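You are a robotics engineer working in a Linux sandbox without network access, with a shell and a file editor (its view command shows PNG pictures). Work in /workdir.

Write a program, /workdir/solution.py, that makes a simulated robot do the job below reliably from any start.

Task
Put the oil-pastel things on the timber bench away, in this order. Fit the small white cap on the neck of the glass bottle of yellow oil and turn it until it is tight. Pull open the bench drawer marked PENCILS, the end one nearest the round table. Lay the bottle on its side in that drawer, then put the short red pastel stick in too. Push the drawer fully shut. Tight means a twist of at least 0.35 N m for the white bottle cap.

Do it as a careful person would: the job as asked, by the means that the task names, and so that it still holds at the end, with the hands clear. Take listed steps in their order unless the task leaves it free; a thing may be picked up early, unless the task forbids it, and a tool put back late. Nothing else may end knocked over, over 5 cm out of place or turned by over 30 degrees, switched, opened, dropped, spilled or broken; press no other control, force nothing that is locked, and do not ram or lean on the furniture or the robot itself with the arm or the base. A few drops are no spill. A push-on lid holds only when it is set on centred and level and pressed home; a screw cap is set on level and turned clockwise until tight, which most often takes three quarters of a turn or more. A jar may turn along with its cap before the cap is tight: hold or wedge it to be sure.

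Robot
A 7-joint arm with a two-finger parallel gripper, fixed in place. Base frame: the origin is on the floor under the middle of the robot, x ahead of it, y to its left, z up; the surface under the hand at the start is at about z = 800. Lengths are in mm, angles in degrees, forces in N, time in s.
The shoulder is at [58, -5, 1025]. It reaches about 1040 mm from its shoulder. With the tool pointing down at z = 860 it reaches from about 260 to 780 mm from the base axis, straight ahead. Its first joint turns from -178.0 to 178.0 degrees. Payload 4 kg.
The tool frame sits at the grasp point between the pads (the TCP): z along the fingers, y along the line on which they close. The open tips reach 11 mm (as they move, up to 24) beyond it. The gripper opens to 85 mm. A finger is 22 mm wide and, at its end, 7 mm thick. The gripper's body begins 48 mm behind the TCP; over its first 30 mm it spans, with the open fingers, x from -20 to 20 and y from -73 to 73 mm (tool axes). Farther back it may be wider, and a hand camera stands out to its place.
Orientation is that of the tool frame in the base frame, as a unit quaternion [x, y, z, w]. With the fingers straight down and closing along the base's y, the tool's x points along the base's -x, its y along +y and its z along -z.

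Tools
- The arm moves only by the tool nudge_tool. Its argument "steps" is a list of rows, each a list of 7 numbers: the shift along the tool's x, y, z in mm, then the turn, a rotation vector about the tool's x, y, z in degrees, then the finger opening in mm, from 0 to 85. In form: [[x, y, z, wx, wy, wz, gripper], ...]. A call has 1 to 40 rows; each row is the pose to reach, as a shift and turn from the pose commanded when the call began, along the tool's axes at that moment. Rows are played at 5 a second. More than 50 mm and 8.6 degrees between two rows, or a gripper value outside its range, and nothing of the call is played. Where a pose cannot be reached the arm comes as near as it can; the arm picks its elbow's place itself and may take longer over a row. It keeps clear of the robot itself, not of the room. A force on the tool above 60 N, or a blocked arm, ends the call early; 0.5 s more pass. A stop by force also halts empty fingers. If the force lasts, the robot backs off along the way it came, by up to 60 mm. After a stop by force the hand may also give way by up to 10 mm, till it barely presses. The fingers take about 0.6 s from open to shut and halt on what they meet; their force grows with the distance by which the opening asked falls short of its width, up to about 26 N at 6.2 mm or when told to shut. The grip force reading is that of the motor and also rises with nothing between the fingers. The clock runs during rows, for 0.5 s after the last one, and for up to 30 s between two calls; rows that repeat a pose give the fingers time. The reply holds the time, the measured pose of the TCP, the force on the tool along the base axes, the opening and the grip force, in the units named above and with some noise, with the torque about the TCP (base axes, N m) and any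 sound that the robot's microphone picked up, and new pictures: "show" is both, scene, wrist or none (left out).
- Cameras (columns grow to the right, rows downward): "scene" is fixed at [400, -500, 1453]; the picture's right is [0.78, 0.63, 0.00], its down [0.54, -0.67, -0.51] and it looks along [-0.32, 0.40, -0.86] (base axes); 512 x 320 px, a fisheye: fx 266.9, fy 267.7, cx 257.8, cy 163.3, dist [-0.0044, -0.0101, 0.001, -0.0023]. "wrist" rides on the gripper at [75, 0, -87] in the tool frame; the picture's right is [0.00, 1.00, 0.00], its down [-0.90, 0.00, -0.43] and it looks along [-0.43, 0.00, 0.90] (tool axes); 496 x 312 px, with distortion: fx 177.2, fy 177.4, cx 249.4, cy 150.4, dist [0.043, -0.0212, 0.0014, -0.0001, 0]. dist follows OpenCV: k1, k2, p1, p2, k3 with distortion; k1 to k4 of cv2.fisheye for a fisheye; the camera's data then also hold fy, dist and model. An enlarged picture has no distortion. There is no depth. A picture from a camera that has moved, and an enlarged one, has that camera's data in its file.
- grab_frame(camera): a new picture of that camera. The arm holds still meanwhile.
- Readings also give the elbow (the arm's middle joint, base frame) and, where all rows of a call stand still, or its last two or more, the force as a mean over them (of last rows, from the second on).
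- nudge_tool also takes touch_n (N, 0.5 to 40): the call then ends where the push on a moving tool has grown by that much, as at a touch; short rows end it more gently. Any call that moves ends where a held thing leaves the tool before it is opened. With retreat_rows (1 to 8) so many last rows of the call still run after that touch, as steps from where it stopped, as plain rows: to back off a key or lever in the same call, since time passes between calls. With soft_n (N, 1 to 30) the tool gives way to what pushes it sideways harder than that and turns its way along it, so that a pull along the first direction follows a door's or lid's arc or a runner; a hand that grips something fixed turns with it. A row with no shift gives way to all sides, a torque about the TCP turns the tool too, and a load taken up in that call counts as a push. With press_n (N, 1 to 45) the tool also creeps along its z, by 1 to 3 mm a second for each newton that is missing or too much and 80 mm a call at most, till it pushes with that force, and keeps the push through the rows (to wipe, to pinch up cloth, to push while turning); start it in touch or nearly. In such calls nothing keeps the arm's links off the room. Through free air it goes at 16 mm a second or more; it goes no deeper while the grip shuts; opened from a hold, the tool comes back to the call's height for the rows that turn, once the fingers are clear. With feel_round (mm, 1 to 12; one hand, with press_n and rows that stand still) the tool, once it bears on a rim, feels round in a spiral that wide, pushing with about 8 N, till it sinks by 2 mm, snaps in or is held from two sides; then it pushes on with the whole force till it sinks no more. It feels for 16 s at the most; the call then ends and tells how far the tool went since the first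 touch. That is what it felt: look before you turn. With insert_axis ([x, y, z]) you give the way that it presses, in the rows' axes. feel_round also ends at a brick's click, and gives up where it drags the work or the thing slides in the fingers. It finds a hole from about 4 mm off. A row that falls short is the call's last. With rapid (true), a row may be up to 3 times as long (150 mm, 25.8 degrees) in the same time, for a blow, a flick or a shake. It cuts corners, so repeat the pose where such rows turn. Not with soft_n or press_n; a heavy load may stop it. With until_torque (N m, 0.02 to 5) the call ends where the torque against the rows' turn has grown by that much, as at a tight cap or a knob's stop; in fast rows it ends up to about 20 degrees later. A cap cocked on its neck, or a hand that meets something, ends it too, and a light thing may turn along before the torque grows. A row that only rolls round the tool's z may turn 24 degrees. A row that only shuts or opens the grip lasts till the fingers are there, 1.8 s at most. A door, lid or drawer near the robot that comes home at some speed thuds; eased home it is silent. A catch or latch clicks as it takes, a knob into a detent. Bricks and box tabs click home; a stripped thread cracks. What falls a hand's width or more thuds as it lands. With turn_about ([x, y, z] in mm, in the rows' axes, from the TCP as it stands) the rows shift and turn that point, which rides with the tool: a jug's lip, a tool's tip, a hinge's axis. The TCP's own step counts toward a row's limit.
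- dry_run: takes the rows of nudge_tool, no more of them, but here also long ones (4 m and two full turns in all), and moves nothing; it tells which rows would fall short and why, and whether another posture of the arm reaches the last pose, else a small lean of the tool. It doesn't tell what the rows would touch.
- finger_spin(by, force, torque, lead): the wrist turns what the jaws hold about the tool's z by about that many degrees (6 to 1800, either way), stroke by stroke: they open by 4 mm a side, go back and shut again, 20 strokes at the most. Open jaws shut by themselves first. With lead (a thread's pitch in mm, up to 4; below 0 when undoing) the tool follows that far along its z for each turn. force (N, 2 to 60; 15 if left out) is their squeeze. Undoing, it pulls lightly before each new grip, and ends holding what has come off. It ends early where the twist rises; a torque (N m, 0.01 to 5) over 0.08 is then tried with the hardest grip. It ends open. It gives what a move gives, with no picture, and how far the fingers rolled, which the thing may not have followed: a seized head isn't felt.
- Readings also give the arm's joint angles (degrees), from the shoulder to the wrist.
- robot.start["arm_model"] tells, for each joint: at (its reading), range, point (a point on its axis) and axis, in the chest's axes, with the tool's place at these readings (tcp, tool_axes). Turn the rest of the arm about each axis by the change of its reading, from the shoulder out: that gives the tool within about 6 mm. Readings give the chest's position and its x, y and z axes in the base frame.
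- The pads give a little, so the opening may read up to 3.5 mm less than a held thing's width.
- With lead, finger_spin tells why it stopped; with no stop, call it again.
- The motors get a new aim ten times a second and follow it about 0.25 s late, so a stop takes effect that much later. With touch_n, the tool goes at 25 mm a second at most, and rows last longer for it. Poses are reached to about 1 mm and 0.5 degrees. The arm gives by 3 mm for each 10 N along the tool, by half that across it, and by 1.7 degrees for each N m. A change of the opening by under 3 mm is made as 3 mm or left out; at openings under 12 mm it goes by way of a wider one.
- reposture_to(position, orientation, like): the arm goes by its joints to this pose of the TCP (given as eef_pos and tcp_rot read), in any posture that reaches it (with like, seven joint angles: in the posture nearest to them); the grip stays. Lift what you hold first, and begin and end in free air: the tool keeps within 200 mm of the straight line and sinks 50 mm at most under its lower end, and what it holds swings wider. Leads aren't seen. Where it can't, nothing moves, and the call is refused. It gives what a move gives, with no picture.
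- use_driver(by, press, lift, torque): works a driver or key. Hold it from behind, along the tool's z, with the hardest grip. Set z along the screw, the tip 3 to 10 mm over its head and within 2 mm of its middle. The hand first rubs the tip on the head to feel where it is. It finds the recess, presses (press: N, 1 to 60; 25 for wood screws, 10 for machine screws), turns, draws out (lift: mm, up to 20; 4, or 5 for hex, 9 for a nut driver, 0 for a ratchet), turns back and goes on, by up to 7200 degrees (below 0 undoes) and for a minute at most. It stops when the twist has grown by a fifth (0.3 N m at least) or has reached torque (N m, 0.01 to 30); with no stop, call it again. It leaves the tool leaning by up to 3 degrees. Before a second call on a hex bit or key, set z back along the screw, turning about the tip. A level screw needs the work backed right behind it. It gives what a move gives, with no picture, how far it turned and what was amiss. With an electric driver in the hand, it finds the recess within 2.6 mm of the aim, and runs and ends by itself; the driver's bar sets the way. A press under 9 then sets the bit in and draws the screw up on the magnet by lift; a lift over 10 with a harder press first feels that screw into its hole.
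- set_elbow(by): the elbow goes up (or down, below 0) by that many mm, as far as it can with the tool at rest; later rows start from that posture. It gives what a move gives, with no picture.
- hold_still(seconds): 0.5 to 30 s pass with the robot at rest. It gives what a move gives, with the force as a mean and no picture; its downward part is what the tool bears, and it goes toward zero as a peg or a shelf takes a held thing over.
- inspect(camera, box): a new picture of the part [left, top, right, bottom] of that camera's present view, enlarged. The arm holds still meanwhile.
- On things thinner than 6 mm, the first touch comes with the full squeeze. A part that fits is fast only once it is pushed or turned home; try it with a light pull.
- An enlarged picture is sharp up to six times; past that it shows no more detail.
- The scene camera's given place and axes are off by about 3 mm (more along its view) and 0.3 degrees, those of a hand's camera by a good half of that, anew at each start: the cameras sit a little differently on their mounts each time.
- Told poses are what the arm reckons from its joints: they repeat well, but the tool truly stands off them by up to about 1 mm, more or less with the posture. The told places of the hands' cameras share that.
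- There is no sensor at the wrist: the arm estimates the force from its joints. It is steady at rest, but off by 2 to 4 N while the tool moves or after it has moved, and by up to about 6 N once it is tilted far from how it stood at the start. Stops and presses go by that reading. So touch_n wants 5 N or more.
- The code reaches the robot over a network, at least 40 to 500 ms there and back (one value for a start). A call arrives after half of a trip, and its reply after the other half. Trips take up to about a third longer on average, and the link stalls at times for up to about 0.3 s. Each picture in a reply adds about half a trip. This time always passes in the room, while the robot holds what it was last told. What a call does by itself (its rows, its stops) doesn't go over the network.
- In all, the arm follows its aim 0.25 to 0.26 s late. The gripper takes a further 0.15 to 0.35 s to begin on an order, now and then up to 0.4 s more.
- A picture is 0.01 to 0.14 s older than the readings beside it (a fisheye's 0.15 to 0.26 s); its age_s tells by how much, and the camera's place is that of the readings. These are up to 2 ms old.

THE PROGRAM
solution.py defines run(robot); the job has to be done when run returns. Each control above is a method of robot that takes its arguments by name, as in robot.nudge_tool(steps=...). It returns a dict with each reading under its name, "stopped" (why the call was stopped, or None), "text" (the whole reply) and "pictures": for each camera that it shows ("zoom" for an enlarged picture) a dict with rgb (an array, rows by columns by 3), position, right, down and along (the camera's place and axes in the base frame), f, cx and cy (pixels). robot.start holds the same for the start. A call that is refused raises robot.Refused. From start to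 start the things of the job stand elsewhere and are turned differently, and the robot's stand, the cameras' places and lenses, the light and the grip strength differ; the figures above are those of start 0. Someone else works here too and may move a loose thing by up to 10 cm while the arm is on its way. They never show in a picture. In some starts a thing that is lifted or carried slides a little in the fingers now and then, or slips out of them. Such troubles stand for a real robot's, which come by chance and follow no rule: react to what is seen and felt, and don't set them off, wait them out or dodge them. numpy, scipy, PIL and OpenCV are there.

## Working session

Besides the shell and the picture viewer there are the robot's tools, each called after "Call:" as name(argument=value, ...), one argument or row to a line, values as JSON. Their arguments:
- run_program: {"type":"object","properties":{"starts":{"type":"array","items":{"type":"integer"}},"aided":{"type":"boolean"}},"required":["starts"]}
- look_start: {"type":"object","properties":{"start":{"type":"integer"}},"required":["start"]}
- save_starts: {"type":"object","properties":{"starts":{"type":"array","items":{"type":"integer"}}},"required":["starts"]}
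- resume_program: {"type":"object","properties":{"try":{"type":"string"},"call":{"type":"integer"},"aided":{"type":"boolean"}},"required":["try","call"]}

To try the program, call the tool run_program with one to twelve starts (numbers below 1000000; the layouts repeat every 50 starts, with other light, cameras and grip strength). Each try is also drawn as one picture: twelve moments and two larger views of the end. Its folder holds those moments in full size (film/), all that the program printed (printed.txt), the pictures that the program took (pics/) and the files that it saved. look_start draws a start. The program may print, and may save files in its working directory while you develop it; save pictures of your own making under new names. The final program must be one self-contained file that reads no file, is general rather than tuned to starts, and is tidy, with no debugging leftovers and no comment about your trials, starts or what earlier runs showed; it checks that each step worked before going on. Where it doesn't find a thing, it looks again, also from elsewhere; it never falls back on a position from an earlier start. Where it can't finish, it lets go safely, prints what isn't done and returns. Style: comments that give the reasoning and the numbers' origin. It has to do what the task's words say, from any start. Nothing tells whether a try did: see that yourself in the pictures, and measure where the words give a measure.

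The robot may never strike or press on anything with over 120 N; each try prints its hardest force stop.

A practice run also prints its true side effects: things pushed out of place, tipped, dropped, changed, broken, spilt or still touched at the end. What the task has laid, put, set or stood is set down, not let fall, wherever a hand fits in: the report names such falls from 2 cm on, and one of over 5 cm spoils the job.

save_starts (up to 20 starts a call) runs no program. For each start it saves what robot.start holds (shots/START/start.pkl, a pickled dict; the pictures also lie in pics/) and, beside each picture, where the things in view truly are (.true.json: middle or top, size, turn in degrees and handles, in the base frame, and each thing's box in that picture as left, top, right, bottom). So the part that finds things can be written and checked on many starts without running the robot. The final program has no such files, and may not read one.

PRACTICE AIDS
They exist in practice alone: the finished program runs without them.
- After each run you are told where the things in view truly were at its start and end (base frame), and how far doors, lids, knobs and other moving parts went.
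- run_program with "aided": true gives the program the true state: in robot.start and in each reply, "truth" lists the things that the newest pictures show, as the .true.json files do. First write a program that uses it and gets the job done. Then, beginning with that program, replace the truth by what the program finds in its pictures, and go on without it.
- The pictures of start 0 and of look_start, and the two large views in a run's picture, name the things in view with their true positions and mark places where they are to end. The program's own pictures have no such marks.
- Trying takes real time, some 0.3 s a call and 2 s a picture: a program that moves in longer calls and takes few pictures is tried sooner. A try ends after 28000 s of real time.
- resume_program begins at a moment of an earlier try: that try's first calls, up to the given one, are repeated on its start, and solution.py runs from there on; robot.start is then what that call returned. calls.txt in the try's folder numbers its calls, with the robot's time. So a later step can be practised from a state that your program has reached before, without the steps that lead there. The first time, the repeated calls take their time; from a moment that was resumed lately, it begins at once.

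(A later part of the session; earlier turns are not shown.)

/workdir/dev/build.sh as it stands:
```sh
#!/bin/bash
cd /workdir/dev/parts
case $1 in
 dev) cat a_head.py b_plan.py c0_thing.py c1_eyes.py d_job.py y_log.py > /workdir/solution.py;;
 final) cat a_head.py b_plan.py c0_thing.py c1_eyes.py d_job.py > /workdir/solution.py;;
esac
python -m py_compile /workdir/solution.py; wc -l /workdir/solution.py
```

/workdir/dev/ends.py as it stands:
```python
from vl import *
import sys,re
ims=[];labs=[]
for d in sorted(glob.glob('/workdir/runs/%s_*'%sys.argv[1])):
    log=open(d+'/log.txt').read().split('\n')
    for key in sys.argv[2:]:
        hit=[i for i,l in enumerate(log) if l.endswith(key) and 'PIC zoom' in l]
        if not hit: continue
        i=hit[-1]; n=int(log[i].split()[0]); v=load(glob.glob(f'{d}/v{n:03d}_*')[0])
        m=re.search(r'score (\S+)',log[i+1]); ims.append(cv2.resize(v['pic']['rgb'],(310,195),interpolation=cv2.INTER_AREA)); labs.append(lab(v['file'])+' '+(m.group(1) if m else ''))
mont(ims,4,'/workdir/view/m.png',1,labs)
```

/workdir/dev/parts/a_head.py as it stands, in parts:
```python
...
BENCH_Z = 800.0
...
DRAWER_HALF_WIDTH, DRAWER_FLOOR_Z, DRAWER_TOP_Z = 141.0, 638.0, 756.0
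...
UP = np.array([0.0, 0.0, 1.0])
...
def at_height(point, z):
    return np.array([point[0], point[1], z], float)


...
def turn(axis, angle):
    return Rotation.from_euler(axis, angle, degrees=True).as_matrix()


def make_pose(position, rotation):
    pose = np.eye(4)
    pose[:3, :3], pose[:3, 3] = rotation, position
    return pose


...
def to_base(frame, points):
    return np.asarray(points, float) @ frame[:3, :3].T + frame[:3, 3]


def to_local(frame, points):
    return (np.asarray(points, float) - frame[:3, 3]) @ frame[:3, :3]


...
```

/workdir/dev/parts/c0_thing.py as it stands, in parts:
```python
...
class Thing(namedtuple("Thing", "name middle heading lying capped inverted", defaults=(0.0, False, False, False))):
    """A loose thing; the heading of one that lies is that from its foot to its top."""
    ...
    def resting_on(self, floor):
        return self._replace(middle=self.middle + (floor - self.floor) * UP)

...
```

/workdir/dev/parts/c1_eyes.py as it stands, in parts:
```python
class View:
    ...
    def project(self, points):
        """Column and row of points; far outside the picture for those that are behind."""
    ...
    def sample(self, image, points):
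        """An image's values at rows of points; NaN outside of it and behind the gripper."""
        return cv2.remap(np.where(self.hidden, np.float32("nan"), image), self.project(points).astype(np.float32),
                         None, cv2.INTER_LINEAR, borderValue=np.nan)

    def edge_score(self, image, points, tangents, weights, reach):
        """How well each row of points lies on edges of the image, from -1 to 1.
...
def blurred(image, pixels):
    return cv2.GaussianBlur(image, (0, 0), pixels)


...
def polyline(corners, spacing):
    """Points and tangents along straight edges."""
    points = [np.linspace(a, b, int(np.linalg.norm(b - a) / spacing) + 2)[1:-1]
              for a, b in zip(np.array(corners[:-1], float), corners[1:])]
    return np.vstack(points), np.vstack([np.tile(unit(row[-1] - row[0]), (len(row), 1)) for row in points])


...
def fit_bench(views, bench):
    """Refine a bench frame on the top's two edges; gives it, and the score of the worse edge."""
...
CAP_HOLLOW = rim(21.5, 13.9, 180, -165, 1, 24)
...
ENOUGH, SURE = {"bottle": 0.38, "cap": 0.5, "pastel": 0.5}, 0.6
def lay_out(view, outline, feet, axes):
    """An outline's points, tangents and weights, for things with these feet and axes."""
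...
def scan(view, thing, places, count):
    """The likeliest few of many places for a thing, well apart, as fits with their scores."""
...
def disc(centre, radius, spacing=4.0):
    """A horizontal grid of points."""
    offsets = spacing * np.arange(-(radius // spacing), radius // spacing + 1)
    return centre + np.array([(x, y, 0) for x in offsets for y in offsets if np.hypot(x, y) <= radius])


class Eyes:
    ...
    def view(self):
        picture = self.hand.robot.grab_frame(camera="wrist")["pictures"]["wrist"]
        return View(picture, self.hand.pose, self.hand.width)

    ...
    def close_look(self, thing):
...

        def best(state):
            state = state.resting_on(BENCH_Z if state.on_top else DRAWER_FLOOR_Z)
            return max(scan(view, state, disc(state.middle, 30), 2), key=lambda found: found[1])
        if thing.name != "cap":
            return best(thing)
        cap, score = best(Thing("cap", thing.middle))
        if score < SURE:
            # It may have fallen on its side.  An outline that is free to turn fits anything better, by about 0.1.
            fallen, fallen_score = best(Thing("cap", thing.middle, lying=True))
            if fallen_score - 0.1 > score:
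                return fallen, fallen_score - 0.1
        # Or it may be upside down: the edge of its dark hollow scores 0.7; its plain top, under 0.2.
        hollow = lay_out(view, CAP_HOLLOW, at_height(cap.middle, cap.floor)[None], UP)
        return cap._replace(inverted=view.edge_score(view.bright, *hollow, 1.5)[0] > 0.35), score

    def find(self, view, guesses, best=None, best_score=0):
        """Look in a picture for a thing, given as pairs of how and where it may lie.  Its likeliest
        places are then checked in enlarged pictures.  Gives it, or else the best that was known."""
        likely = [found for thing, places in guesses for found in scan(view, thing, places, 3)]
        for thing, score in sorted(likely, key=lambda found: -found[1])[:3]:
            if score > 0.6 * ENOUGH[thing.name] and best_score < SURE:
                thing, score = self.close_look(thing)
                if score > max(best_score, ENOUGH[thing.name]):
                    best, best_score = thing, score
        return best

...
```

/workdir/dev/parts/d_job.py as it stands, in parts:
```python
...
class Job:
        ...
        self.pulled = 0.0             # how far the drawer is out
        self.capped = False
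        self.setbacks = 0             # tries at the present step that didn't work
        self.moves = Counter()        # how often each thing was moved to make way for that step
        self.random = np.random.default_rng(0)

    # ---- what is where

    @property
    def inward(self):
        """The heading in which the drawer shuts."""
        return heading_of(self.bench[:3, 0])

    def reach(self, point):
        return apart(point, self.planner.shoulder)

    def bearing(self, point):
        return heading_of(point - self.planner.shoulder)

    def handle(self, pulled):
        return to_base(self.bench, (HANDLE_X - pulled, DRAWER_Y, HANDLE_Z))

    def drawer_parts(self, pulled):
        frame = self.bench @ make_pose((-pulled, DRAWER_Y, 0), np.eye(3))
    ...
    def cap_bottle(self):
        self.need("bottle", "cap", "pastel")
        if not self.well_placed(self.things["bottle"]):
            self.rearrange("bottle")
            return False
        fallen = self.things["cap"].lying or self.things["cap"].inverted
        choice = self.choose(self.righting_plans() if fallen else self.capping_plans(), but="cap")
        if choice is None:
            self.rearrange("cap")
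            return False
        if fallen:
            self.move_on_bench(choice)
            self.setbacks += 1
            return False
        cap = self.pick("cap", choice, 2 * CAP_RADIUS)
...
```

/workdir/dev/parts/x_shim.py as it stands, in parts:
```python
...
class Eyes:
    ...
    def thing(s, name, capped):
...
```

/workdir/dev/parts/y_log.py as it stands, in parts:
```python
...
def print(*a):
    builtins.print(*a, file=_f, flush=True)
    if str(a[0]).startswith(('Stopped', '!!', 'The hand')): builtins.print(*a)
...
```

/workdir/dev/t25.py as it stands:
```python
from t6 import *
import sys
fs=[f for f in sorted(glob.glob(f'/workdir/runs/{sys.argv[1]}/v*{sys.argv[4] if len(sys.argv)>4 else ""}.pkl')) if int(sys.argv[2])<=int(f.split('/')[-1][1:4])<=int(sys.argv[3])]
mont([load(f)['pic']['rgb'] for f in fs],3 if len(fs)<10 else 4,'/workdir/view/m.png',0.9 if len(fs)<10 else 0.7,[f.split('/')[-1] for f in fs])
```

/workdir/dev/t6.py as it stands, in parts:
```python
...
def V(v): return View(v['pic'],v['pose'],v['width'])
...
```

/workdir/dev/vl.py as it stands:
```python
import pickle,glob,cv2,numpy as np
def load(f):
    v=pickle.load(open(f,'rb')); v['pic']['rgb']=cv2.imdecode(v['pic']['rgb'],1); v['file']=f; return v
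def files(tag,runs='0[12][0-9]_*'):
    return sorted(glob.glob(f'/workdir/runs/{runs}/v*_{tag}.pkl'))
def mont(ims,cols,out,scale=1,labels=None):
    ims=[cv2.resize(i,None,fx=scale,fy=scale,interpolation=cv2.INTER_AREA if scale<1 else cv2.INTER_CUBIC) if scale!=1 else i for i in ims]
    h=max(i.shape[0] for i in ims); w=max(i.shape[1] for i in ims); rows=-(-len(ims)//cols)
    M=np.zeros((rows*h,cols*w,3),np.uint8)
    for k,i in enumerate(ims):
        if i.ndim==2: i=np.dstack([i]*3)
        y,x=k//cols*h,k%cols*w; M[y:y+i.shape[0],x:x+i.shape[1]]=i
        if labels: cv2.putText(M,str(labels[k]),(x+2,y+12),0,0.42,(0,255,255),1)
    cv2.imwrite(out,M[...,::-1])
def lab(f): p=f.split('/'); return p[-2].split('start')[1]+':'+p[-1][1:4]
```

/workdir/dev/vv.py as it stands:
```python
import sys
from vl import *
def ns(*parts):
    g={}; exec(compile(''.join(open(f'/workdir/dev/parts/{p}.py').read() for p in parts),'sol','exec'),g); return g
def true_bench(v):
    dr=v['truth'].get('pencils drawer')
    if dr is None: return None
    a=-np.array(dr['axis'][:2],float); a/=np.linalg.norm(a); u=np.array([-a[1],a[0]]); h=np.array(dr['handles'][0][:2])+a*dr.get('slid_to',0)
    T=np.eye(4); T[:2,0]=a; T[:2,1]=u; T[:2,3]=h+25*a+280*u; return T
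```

```bash
cd /workdir/dev; python - <<'E'
def rep(p,a,b):
    s=open(p).read(); assert s.count(a)==1,(p,a); open(p,'w').write(s.replace(a,b))
s=open('parts/c1_eyes.py').read()
old=s[s.index("        def best(state):"):s.index("    def find(self, view, guesses")]
rep('parts/c1_eyes.py',old,'''        def best(state):
            state = state.resting_on(BENCH_Z if state.on_top else DRAWER_FLOOR_Z)
            seen, score = max(scan(view, state, disc(state.middle, 30), 2), key=lambda found: found[1])
            # An outline that is free to turn fits anything better, by about 0.1, than the upright one that it vies with.
            return seen, score - 0.1 * state.fallen
        if thing.name != "cap":
            return best(thing)
        cap, score = best(Thing("cap", thing.middle))
        if score < SURE:
            cap, score = max((cap, score), best(Thing("cap", thing.middle, lying=True)), key=lambda found: found[1])
        # Upside down, the edge of its dark hollow scores 0.7; its plain top, under 0.2.
        hollow = lay_out(view, CAP_HOLLOW, at_height(cap.middle, cap.floor)[None], UP)
        return cap._replace(inverted=not cap.lying and view.edge_score(view.bright, *hollow, 1.5)[0] > 0.35), score

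''')
rep('parts/c1_eyes.py',"            # An outline that is free to turn fits anything better, by about 0.1, than the upright one that it vies with.\n","            # An outline that is free to turn fits anything about 0.1 better than the upright one does.\n")
rep('parts/c0_thing.py','''    @property
    def footprint(self):
''','''    @property
    def fallen(self):
        """On the bench, but not on its foot."""
        return self.on_top and self.name != "pastel" and (self.lying or self.inverted)

    @property
    def footprint(self):
''')
rep('parts/d_job.py','''        fallen = self.things["cap"].lying or self.things["cap"].inverted
''','''        fallen = self.things["cap"].fallen
''')
E
./build.sh dev; sed -n '/^11[2-9] /,/^12[3-9] /p' ../runs/035_start172/log.txt | cut -c1-190 | head -40;  python t25.py 035_start172 108 122
```

```text
1680 /workdir/solution.py
112 t227 go<lay_bottle p [521.8, -460.8, 895.2] F [-0.9, 0.4, -3.7] M [0.24, -0.19, 0.03] w 58.0 43.3 j [-49, 60, -35, 45, -136, -86, -112] 
113 PIC view<sag<lay_bottle
!! sag 8.0 [698.3 -12.3 873.5]
114 t236 feel<lay_bottle p [523.6, -459.6, 708.6] F [2.3, 0.4, 1.3] M [0.07, 0.32, -0.13] w 57.5 43.2 j [-48, 73, -30, 52, -131, -69, -120] 
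115 t241 feel<set_down<lay_bottle p [520.5, -459.6, 669.1] F [0.2, 0.2, -2.5] M [0.14, 0.05, 0.05] w 57.1 41.3 j [-49, 76, -30, 53, -130, -65, -121] stopped in row 18: the force on the tool 
116 t242 grip<set_down<lay_bottle p [520.9, -459.9, 669.1] F [-0.7, 0.3, -0.5] M [0.05, -0.06, 0.03] w 85.3 0.5 j [-49, 76, -30, 52, -131, -66, -120] mean force: [-0.47, 0.15, -0.81]
117 t245 go<lay_bottle p [521.1, -459.4, 896.9] F [0.9, -0.2, -2.6] M [-0.02, 0.11, -0.18] w 85.3 0.2 j [-49, 59, -34, 46, -137, -86, -112] 
118 t247 go<lay_bottle p [507.6, -446.3, 1019.1] F [0.6, 0.8, -2.2] M [-0.01, -0.1, -0.12] w 85.3 0.0 j [-55, 54, -42, 34, -147, -99, -102] 
119 PIC zoom<close_look<find_again<lay_bottle
  LOOK bottle [ 506.3 -476.5  667. ] 61 lying score 0.48 change 53.7 
120 PIC view<find_again<lay_bottle
121 PIC zoom<close_look<find<find_again<lay_bottle
  LOOK bottle [ 491.3 -464.5  667. ] 44 lying score 0.82 change 3.0 
!! again bottle [ 529.3 -452.5  667. ] [ 491.3 -464.5  667. ]
122 t256 reposture<reposture<reposture<travel<travel<pick<put_pastel p [667.8, -642.2, 1180.0] F [-2.1, 1.8, -2.8] M [-0.42, -0.2, 0.14] w 85.3 0.0 j [-44, 53, -28, 35, -109, -51, -96] 
123 t259 reposture<reposture<reposture<travel<travel<pick<put_pastel p [891.6, -456.8, 1338.0] F [-2.2, 2.0, -4.1] M [-0.28, -0.64, -0.09] w 85.3 0.2 j [-34, 52, -18, 35, -71, -4, -87] 
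```

View /workdir/view/m.png

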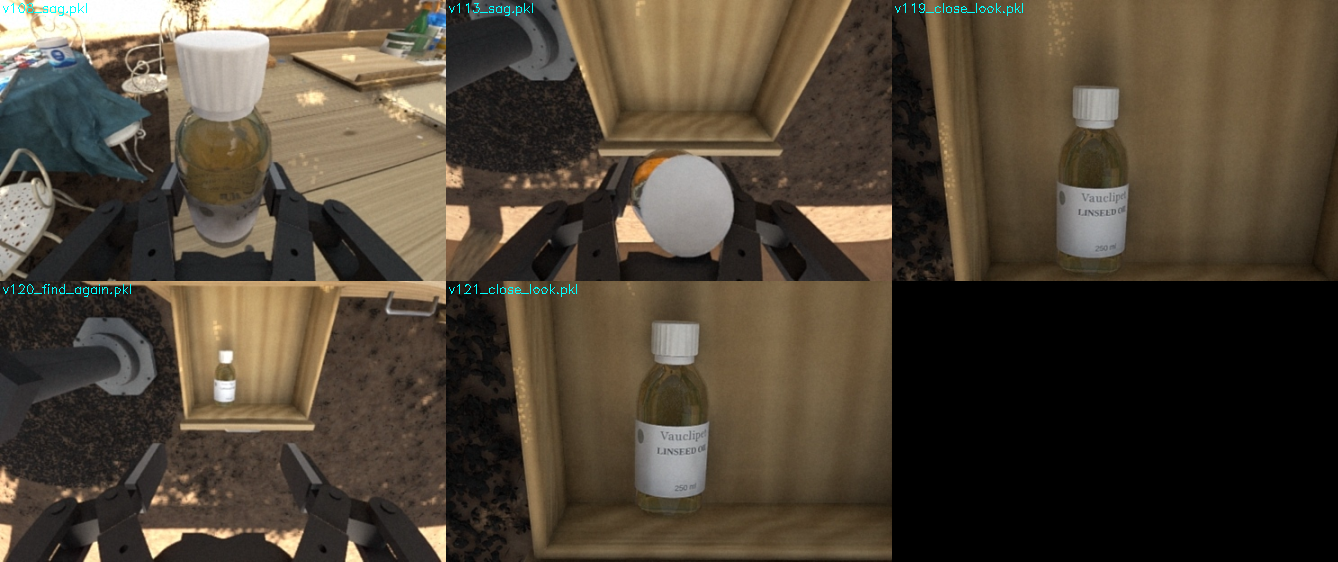

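Call:
run_program(
  starts=[179,180,181,182,183,184,185,186,187,188,189,200],
)

```text
start 179: the program ran to its end; ended at 330 s after 171 calls; force stops 0; side effects: none; picture: runs/036_start179/film.png
truly, at the start (base frame, mm): linseed oil bottle middle [397.0, -839.0, 871.0], turned -91.0 degrees; pencils drawer middle [318.0, -647.0, 670.0], slid to 0.0 (shut 0.0, open 340.0); dark red pastel middle [244.0, -805.0, 806.0], turned -22.0 degrees
truly, at the end (base frame, mm): pencils drawer middle [318.0, -647.0, 670.0], slid to -0.0 (shut 0.0, open 340.0)
truly, parts that move: pencils drawer slides from 0 (shut) to 340 (open) mm: 0 at the start, 0 to 296.6 on the way, -0 at the end; rags drawer slides from 0 (shut) to 340 (open) mm: 0 at the start, 0 to 0 on the way, 0 at the end; easel board turns from 0 (shut) to 65 (open) degrees: -0 at the start, -0 to -0 on the way, -0 at the end

start 180: the program ran to its end; ended at 403 s after 193 calls; force stops 0; side effects: none; picture: runs/036_start180/film.png
truly, at the start (base frame, mm): linseed oil bottle middle [650.0, -387.0, 871.0], turned -28.0 degrees; pencils drawer middle [682.0, -304.0, 670.0], slid to 0.0 (shut 0.0, open 340.0); dark red pastel middle [648.0, -274.0, 806.0], turned -93.0 degrees
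truly, at the end (base frame, mm): pencils drawer middle [682.0, -304.0, 670.0], slid to 0.0 (shut 0.0, open 340.0)
truly, parts that move: pencils drawer slides from 0 (shut) to 340 (open) mm: 0 at the start, 0 to 298.8 on the way, 0 at the end; rags drawer slides from 0 (shut) to 340 (open) mm: 0 at the start, 0 to 0 on the way, 0 at the end

start 181: the program ran to its end; ended at 364 s after 200 calls; force stops 0; side effects: none; picture: runs/036_start181/film.png
truly, at the start (base frame, mm): linseed oil bottle middle [569.0, 645.0, 871.0], turned -65.0 degrees; pencils drawer middle [733.0, 397.0, 670.0], slid to 0.0 (shut 0.0, open 340.0); dark red pastel middle [763.0, 557.0, 806.0], turned -165.0 degrees
truly, at the end (base frame, mm): pencils drawer middle [733.0, 397.0, 670.0], slid to -0.0 (shut 0.0, open 340.0)
truly, parts that move: pencils drawer slides from 0 (shut) to 340 (open) mm: 0 at the start, 0 to 296.9 on the way, -0 at the end; rags drawer slides from 0 (shut) to 340 (open) mm: 0 at the start, 0 to 0 on the way, 0 at the end; easel board turns from 0 (shut) to 65 (open) degrees: -0 at the start, -0 to -0 on the way, -0 at the end

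start 182: the program ran to its end; ended at 373 s after 185 calls; force stops 0; side effects: none; picture: runs/036_start182/film.png
truly, at the start (base frame, mm): linseed oil bottle middle [740.0, -339.0, 871.0], turned -60.0 degrees; pencils drawer middle [717.0, -198.0, 670.0], slid to 0.0 (shut 0.0, open 340.0); dark red pastel middle [776.0, -244.0, 806.0], turned -9.0 degrees
truly, at the end (base frame, mm): pencils drawer middle [717.0, -198.0, 670.0], slid to 0.0 (shut 0.0, open 340.0)
truly, parts that move: pencils drawer slides from 0 (shut) to 340 (open) mm: 0 at the start, 0 to 298.9 on the way, 0 at the end; rags drawer slides from 0 (shut) to 340 (open) mm: 0 at the start, 0 to 0 on the way, 0 at the end; easel board turns from 0 (shut) to 65 (open) degrees: -0 at the start, -0 to -0 on the way, -0 at the end

start 183: the program ran to its end; ended at 340 s after 176 calls; force stops 0; side effects: none; picture: runs/036_start183/film.png
truly, at the start (base frame, mm): linseed oil bottle middle [866.0, -75.0, 871.0], turned -146.0 degrees; pencils drawer middle [697.0, -233.0, 670.0], slid to 0.0 (shut 0.0, open 340.0); dark red pastel middle [839.0, -269.0, 806.0], turned -124.0 degrees; white bottle cap middle [630.0, -50.0, 811.0], turned -90.0 degrees
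truly, at the end (base frame, mm): pencils drawer middle [697.0, -233.0, 670.0], slid to -0.0 (shut 0.0, open 340.0)
truly, parts that move: pencils drawer slides from 0 (shut) to 340 (open) mm: 0 at the start, 0 to 299.6 on the way, -0 at the end; rags drawer slides from 0 (shut) to 340 (open) mm: 0 at the start, 0 to 0 on the way, 0 at the end

start 184: the program ran to its end; ended at 394 s after 183 calls; force stops 0; side effects: none; picture: runs/036_start184/film.png
truly, at the start (base frame, mm): linseed oil bottle middle [601.0, 316.0, 871.0], turned 9.0 degrees; pencils drawer middle [799.0, 329.0, 670.0], slid to 0.0 (shut 0.0, open 340.0); dark red pastel middle [703.0, 466.0, 806.0], turned 137.0 degrees
truly, at the end (base frame, mm): pencils drawer middle [799.0, 329.0, 670.0], slid to -0.0 (shut 0.0, open 340.0)
truly, parts that move: pencils drawer slides from 0 (shut) to 340 (open) mm: 0 at the start, 0 to 297.2 on the way, -0 at the end; rags drawer slides from 0 (shut) to 340 (open) mm: 0 at the start, 0 to 0 on the way, 0 at the end

start 185: the program ran to its end; ended at 419 s after 240 calls; force stops 0; side effects: none; picture: runs/036_start185/film.png
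truly, at the start (base frame, mm): linseed oil bottle middle [456.0, 698.0, 871.0], turned -153.0 degrees; pencils drawer middle [374.0, 682.0, 670.0], slid to 0.0 (shut 0.0, open 340.0); dark red pastel middle [401.0, 814.0, 806.0], turned 108.0 degrees
truly, at the end (base frame, mm): pencils drawer middle [374.0, 682.0, 670.0], slid to 0.0 (shut 0.0, open 340.0)
truly, parts that move: pencils drawer slides from 0 (shut) to 340 (open) mm: 0 at the start, 0 to 277.1 on the way, 0 at the end; rags drawer slides from 0 (shut) to 340 (open) mm: 0 at the start, 0 to 0 on the way, 0 at the end
!! torque 0.35

start 186: the program ran to its end; ended at 422 s after 210 calls; force stops 0; side effects: none; picture: runs/036_start186/film.png
truly, at the start (base frame, mm): linseed oil bottle middle [814.0, -329.0, 871.0], turned -129.0 degrees; pencils drawer middle [682.0, -304.0, 670.0], slid to 0.0 (shut 0.0, open 340.0); dark red pastel middle [697.0, -514.0, 806.0], turned 145.0 degrees
truly, at the end (base frame, mm): pencils drawer middle [682.0, -304.0, 670.0], slid to 0.0 (shut 0.0, open 340.0)
truly, parts that move: pencils drawer slides from 0 (shut) to 340 (open) mm: 0 at the start, 0 to 299.2 on the way, 0 at the end; rags drawer slides from 0 (shut) to 340 (open) mm: 0 at the start, 0 to 0 on the way, 0 at the end; easel board turns from 0 (shut) to 65 (open) degrees: -0 at the start, -0 to -0 on the way, -0 at the end

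start 187: the program ran to its end; ended at 463 s after 219 calls; force stops 0; side effects: none; picture: runs/036_start187/film.png
truly, at the start (base frame, mm): linseed oil bottle middle [869.0, -326.0, 871.0], turned 128.0 degrees; pencils drawer middle [682.0, -233.0, 670.0], slid to 0.0 (shut 0.0, open 340.0); dark red pastel middle [552.0, -277.0, 806.0], turned 51.0 degrees
truly, at the end (base frame, mm): pencils drawer middle [682.0, -233.0, 670.0], slid to 0.0 (shut 0.0, open 340.0)
truly, parts that move: pencils drawer slides from 0 (shut) to 340 (open) mm: 0 at the start, 0 to 297.9 on the way, 0 at the end; rags drawer slides from 0 (shut) to 340 (open) mm: 0 at the start, 0 to 0 on the way, 0 at the end; easel board turns from 0 (shut) to 65 (open) degrees: -0 at the start, -0 to -0 on the way, -0 at the end; stamps drawer slides from 0 (shut) to 340 (open) mm: 0 at the start, 0 to 0 on the way, 0 at the end
!! torque 0.35

start 188: the program ran to its end; ended at 409 s after 236 calls; force stops 0; side effects: none; picture: runs/036_start188/film.png
truly, at the start (base frame, mm): linseed oil bottle middle [751.0, -21.0, 871.0], turned -141.0 degrees; pencils drawer middle [753.0, 121.0, 670.0], slid to 0.0 (shut 0.0, open 340.0); dark red pastel middle [856.0, 228.0, 806.0], turned 102.0 degrees
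truly, at the end (base frame, mm): pencils drawer middle [753.0, 121.0, 670.0], slid to 0.0 (shut 0.0, open 340.0)
truly, parts that move: pencils drawer slides from 0 (shut) to 340 (open) mm: 0 at the start, 0 to 297.6 on the way, 0 at the end; rags drawer slides from 0 (shut) to 340 (open) mm: 0 at the start, 0 to 0 on the way, 0 at the end; easel board turns from 0 (shut) to 65 (open) degrees: -0 at the start, -0 to -0 on the way, -0 at the end
!! no handle None 0.0

start 189: the program ran to its end; ended at 319 s after 185 calls; force stops 0; side effects: none; picture: runs/036_start189/film.png
truly, at the start (base frame, mm): linseed oil bottle middle [830.0, -11.0, 871.0], turned -142.0 degrees; pencils drawer middle [799.0, -237.0, 670.0], slid to 0.0 (shut 0.0, open 340.0); dark red pastel middle [721.0, -294.0, 806.0], turned 86.0 degrees
truly, at the end (base frame, mm): pencils drawer middle [799.0, -237.0, 670.0], slid to 0.0 (shut 0.0, open 340.0)
truly, parts that move: pencils drawer slides from 0 (shut) to 340 (open) mm: 0 at the start, 0 to 296.6 on the way, 0 at the end; rags drawer slides from 0 (shut) to 340 (open) mm: 0 at the start, 0 to 0 on the way, 0 at the end
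!! again bottle [ 528.5 -449.9  667. ] [ 514.5 -437.9  667. ]

start 200: the program ran to its end; ended at 337 s after 171 calls; force stops 0; side effects: none; picture: runs/036_start200/film.png
truly, at the start (base frame, mm): linseed oil bottle middle [735.0, 289.0, 871.0], turned -102.0 degrees; pencils drawer middle [647.0, 367.0, 670.0], slid to 0.0 (shut 0.0, open 340.0); dark red pastel middle [596.0, 151.0, 806.0], turned -102.0 degrees
truly, at the end (base frame, mm): pencils drawer middle [647.0, 367.0, 670.0], slid to -0.0 (shut 0.0, open 340.0)
truly, parts that move: pencils drawer slides from 0 (shut) to 340 (open) mm: 0 at the start, 0 to 268.1 on the way, -0 at the end; rags drawer slides from 0 (shut) to 340 (open) mm: 0 at the start, 0 to 0 on the way, 0 at the end
```

```bash
cd /workdir; grep -E "TORQUE|torque" runs/036_*/log.txt | sed 's/runs.036_start//; s/.log.txt//' | tr '\n' ' '; echo; grep -nE "HANDLE|no handle|PIC.*find_handle|BENCH" runs/036_start188/log.txt; cd dev; python ends.py 036 "close_look<find_again<lay_bottle" "close_look<find_again<look_again<put_pastel"; cp ../view/m.png ../view/m2.png; python t25.py 036_start188 0 300 find_handle
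```

```text
179:  TORQUE 0.63 180:  TORQUE 0.39 180:  TORQUE 0.52 181:  TORQUE 0.42 181:  TORQUE 0.46 182:  TORQUE 0.47 183:  TORQUE 0.38 183:  TORQUE 0.46 184:  TORQUE 0.37 184:  TORQUE 0.38 184:  TORQUE 0.47 185:!! torque 0.35 185:  TORQUE 0.49 186:  TORQUE 0.42 186:  TORQUE 0.51 187:  TORQUE 0.38 187:!! torque 0.35 187:  TORQUE 0.54 188:  TORQUE 0.41 188:  TORQUE 0.49 189:  TORQUE 0.38 189:  TORQUE 0.42 200:  TORQUE 0.5 
7:  BENCH [784.2 498.7] -45.0 0.41
10:  BENCH [776.8 506.2] -44.8 0.57
190:157 PIC zoom<find_handle<see_handle<take_handle<slide_drawer<open_drawer
191:  HANDLE [57.5 11.  -1.5] 0.0
196:162 PIC zoom<find_handle<see_handle<take_handle<slide_drawer<open_drawer
197:163 PIC zoom<find_handle<see_handle<take_handle<slide_drawer<open_drawer
198:!! no handle None 0.0
203:168 PIC zoom<find_handle<see_handle<take_handle<slide_drawer<open_drawer
204:  HANDLE [-3. -5. -1.] 0.0
212:176 PIC zoom<find_handle<see_handle<slide_drawer<open_drawer
213:  HANDLE [ 0.5 -8.  -1. ] 297.3392276393939
274:227 PIC zoom<find_handle<see_handle<take_handle<slide_drawer<shut_drawer
275:  HANDLE [ 1.  -7.5 -1.5] 296.839227639394
283:235 PIC zoom<find_handle<see_handle<slide_drawer<shut_drawer
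284:  HANDLE [-1.   5.5 -1. ] -1.8532857402523177
```

View /workdir/view/m.png

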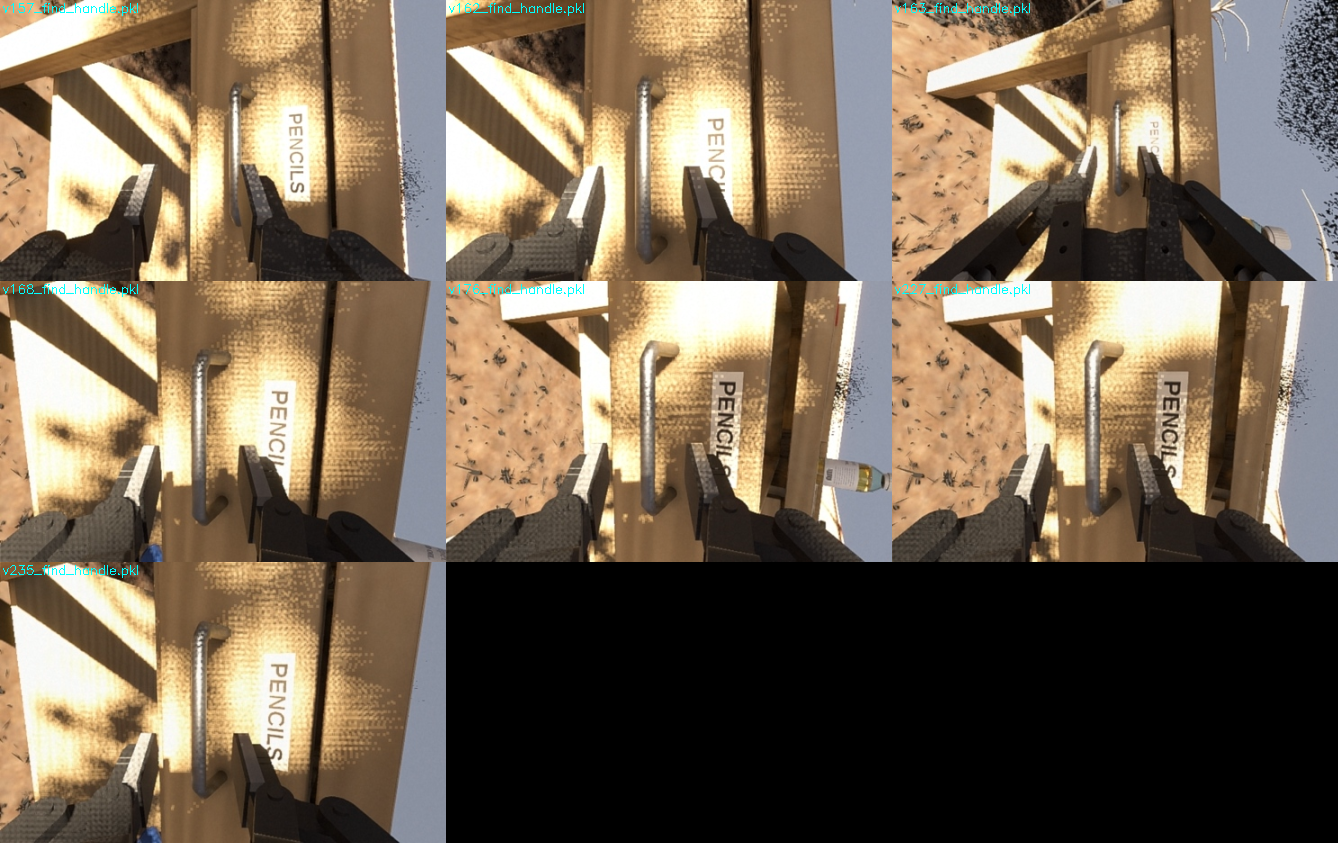

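View /workdir/view/m2.png

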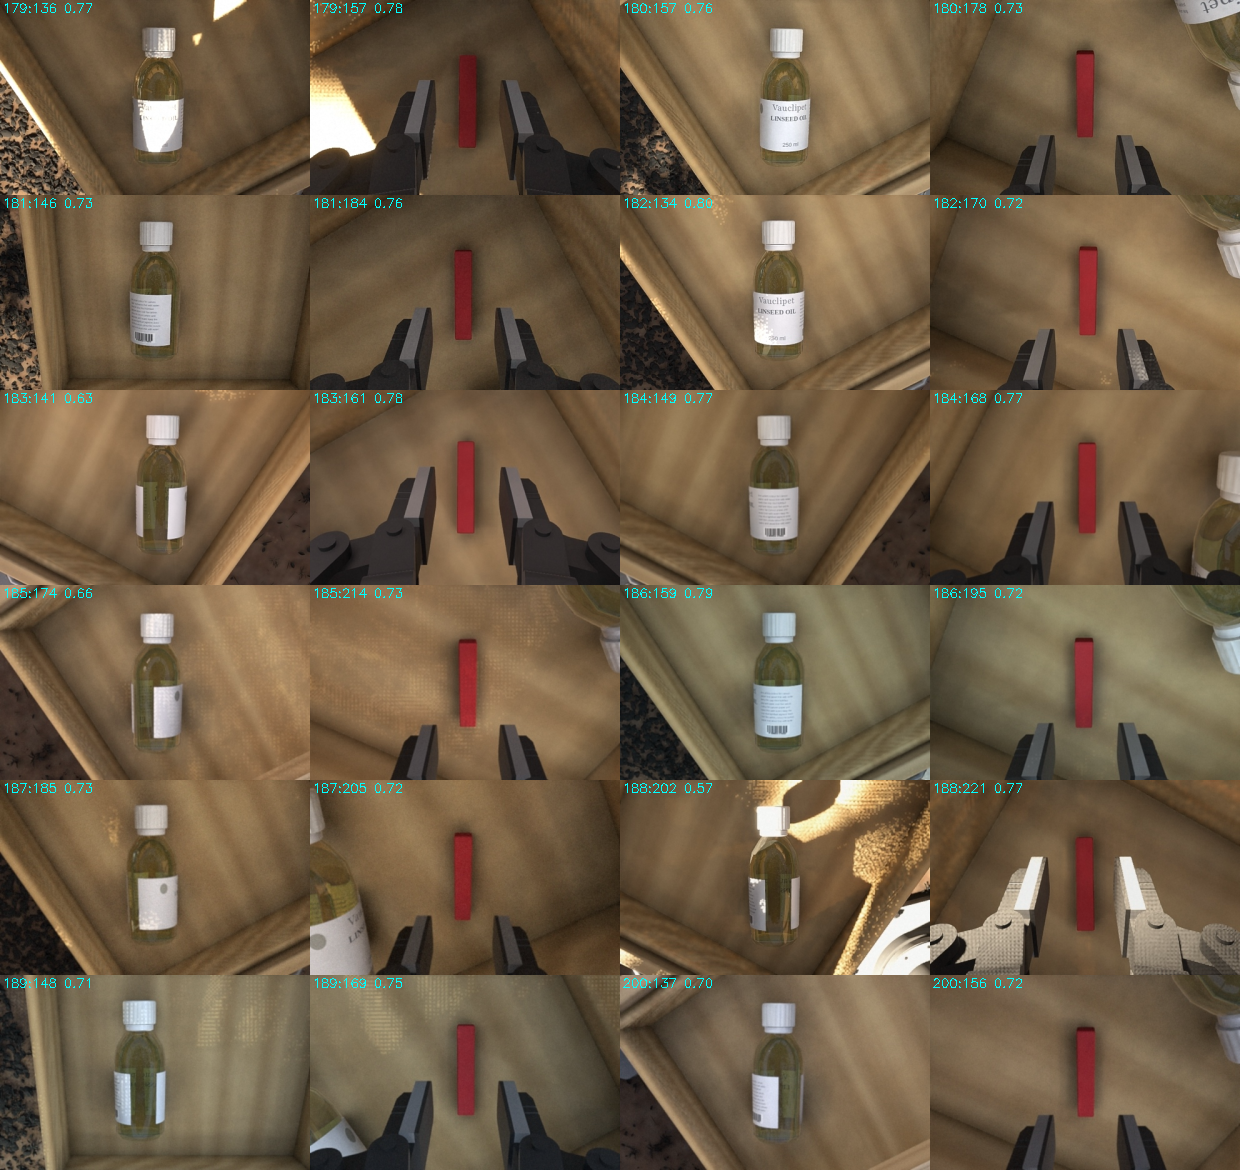

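```bash
cd /workdir/dev; grep -hE "^  HANDLE.* 0.0$" ../runs/0{29,3}*/log.txt | awk '{gsub(/[\[\]]/," "); print $2,$3}' | sort -n | awk 'NR<6||NR>0{a[NR]=$0} END{for(i=1;i<=6;i++)print a[i]; print "..."; for(i=NR-6;i<=NR;i++)print a[i]; print NR}'; cat > t32.py <<'E'
from t6 import *
import sys
fs=sorted(glob.glob(f'/workdir/runs/{sys.argv[1]}/v*_find_bench.pkl')); ims=[]
b0=load(glob.glob(f'/workdir/runs/{sys.argv[1]}/v*_need.pkl')[0])['bench']; b1=load(sorted(glob.glob(f'/workdir/runs/{sys.argv[1]}/v*_find_handle.pkl'))[-1])['bench']
for f in fs:
    v=load(f); w=V(v); im=cv2.resize(v['pic']['rgb'],None,fx=1.5,fy=1.5)
    for b,c in ((b0,(255,0,0)),(b1,(0,255,0))):
        for p in w.project(to_base(b,polyline([(700,0,800),(0,0,800),(0,-900,800)],30)[0]))*1.5: cv2.circle(im,tuple(p.astype(int)),1,c,-1)
    ims.append(im)
mont(ims,2,'/workdir/view/m.png',1)
E
python t32.py 036_start188
```

```text
-8.5 -5.
-6.5 1.5
-6. 2.
-5.5 -4.5
-5.5 -5.5
-5. -4.5
...
4. 1.
4.5 -0.5
4.5 6.5
5.5 -1.5
6.5 -2.
30.5 -3.
57.5 11.
74
```

View /workdir/view/m.png

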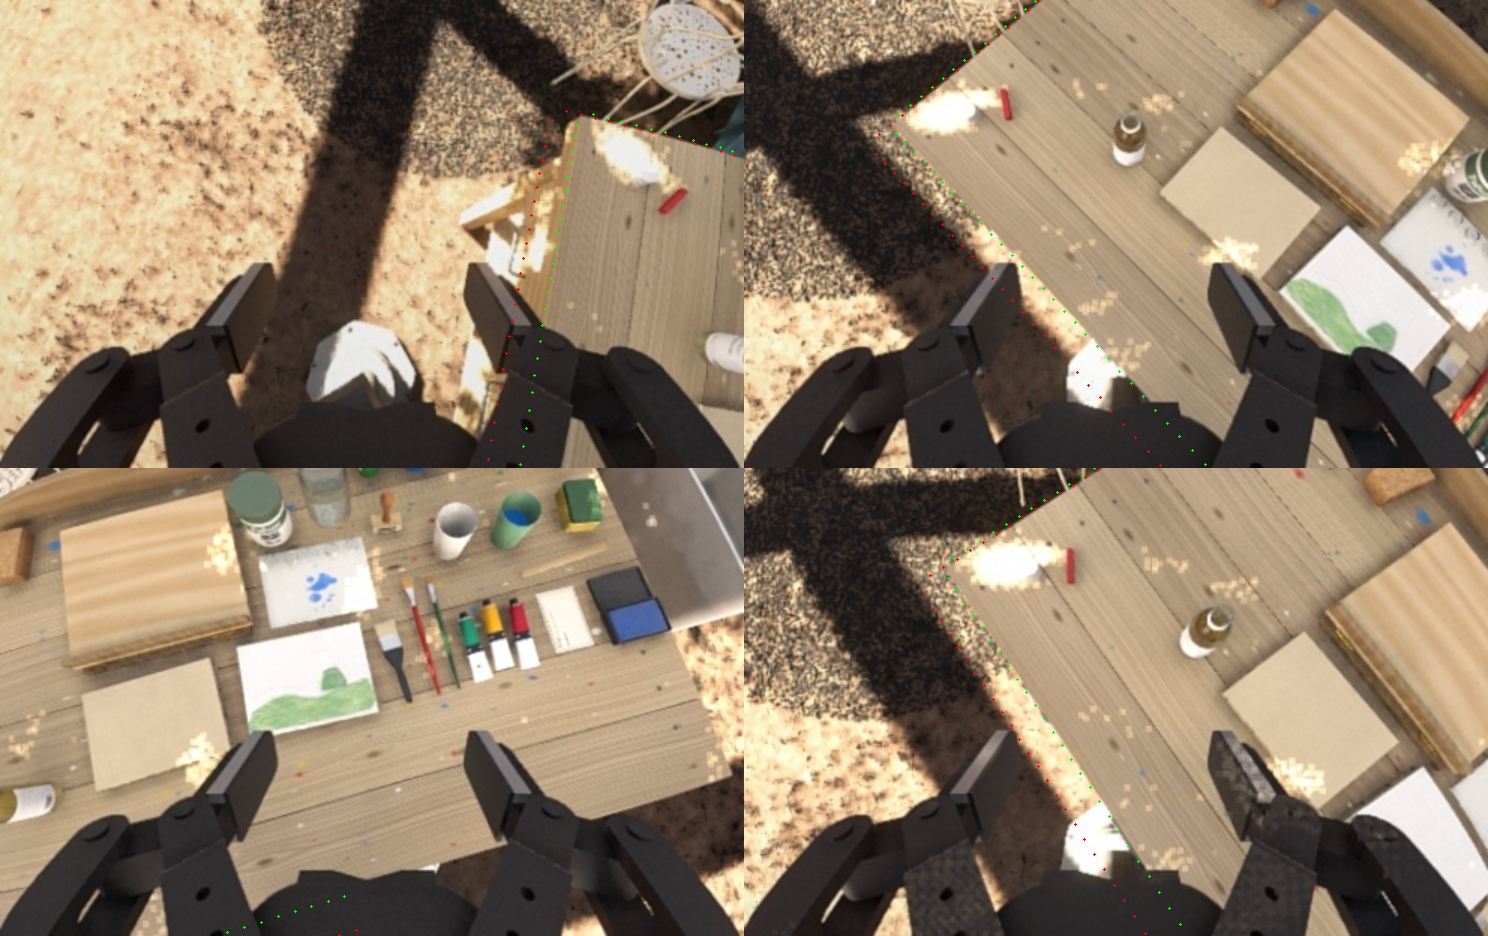

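```bash
cd /workdir/dev; cat > t33.py <<'E'
from t6 import *
import sys,pickle,re
def likeness(view,bench,sb,sc):
    inside=to_base(bench,[[(x,y,BENCH_Z) for x in range(80,300,15) for y in range(-450,-80,15)]])
    ch=[view.bright,view.plain,view.rg]
    med=[np.nanmedian(view.sample(c,inside)) for c in ch]
    d=((ch[0]-med[0])/sb)**2+(blurred(ch[1]-med[1],1)/sc)**2+(blurred(ch[2]-med[2],1)/(sc/2))**2
    return np.nan_to_num(1/(1+d)).astype(np.float32)
def fitb(view,bench,img):
    view.pale0=view.pale; view.pale=img
    r=fit_bench([view],bench); view.pale=view.pale0; return r
if __name__=='__main__':
  rows=[]; rng=np.random.default_rng(0)
  for d in sorted(glob.glob('/workdir/runs/02[6-9]_*')+glob.glob('/workdir/runs/03*'))[int(sys.argv[1])::2]:
    hs=sorted(glob.glob(d+'/v*_find_handle.pkl'))
    if len(hs)<2: continue
    B=load(hs[-1])['bench']; f=sorted(glob.glob(d+'/v*_find_bench.pkl'))[-1]; v=load(f); w=V(v)
    l=np.log(v['pic']['rgb'].astype(np.float32)+12); w.rg=l[...,0]-l[...,1]
    r=dict(lab=d.split('/')[-1][:3]+':'+lab(f))
    for sname,start in (('own',v['bench']),('out',B@make_pose((-55,45,0),turn('z',3))),('in',B@make_pose((45,-45,0),turn('z',-3)))):
        for k in ('pale',(0.2,0.1),(0.3,0.15),(0.3,0.08),(0.45,0.2)):
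            img=w.pale if k=='pale' else 1.5*likeness(w,start,*k)
            b,q=fitb(w,start,img); e=to_local(B,to_base(b,(0,-283,0)))[0],to_local(B,to_base(b,(200,0,0)))[1]
            r[sname,k]=(round(float(np.abs(e).max()),1),round(float(q),2))
    rows.append(r)
  pickle.dump(rows,open(f'/tmp/rows{sys.argv[1]}.pkl','wb'))
E
export OMP_NUM_THREADS=1; time (python t33.py 0 & python t33.py 1; wait); python - <<'E'
import pickle,numpy as np
A=pickle.load(open('/tmp/rows0.pkl','rb'))+pickle.load(open('/tmp/rows1.pkl','rb')); print(len(A))
for k in list(A[0])[1:]:
    e=np.array([r[k] for r in A]); print(k,np.percentile(e[:,0],[50,90,100]),'q',np.percentile(e[e[:,0]<15,1],[0,5,50]).round(2),[(r['lab'],r[k]) for r in A if r[k][0]>15][:7])
E
```

```text
85
('own', 'pale') [ 3.5   5.68 55.6 ] q [0.46 0.55 0.73] [('030:157:011', (30.1, 0.65)), ('036:188:008', (55.6, 0.59))]
('own', (0.2, 0.1)) [3.9  6.34 9.3 ] q [0.17 0.57 0.77] []
('own', (0.3, 0.15)) [3.5  5.96 9.3 ] q [0.24 0.6  0.78] []
('own', (0.3, 0.08)) [3.5  6.34 9.3 ] q [0.21 0.52 0.77] []
('own', (0.45, 0.2)) [3.   5.68 9.3 ] q [0.31 0.6  0.77] []
('out', 'pale') [  3.2   39.02 154.6 ] q [0.37 0.49 0.67] [('030:160:009', (72.8, 0.11)), ('030:162:008', (100.4, 0.11)), ('030:164:008', (106.9, 0.04)), ('034:12:009', (65.5, 0.07)), ('030:157:011', (30.2, 0.62)), ('030:163:008', (154.6, 0.17)), ('030:165:008', (114.0, 0.21))]
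('out', (0.2, 0.1)) [3.5 6.  9.7] q [0.13 0.52 0.69] []
('out', (0.3, 0.15)) [3.2  5.54 9.7 ] q [0.19 0.55 0.69] []
('out', (0.3, 0.08)) [3.3  5.96 9.7 ] q [0.19 0.52 0.68] []
('out', (0.45, 0.2)) [3.1 5.  9.7] q [0.24 0.53 0.69] []
('in', 'pale') [ 3.3   5.52 30.7 ] q [0.44 0.51 0.67] [('030:157:011', (30.7, 0.66)), ('036:188:008', (23.6, 0.2))]
('in', (0.2, 0.1)) [ 3.9   6.96 77.5 ] q [0.28 0.51 0.69] [('030:162:008', (77.5, 0.14)), ('027:126:009', (22.8, 0.26))]
('in', (0.3, 0.15)) [  3.8   5.7 108.8] q [0.33 0.53 0.7 ] [('030:162:008', (108.8, 0.16))]
('in', (0.3, 0.08)) [ 3.8  6.6 78.1] q [0.3  0.48 0.69] [('030:162:008', (78.1, 0.12))]
('in', (0.45, 0.2)) [ 3.3  5.5 10.6] q [0.34 0.53 0.7 ] []
real	0m33.689s
user	1m3.418s
sys	0m0.128s
```

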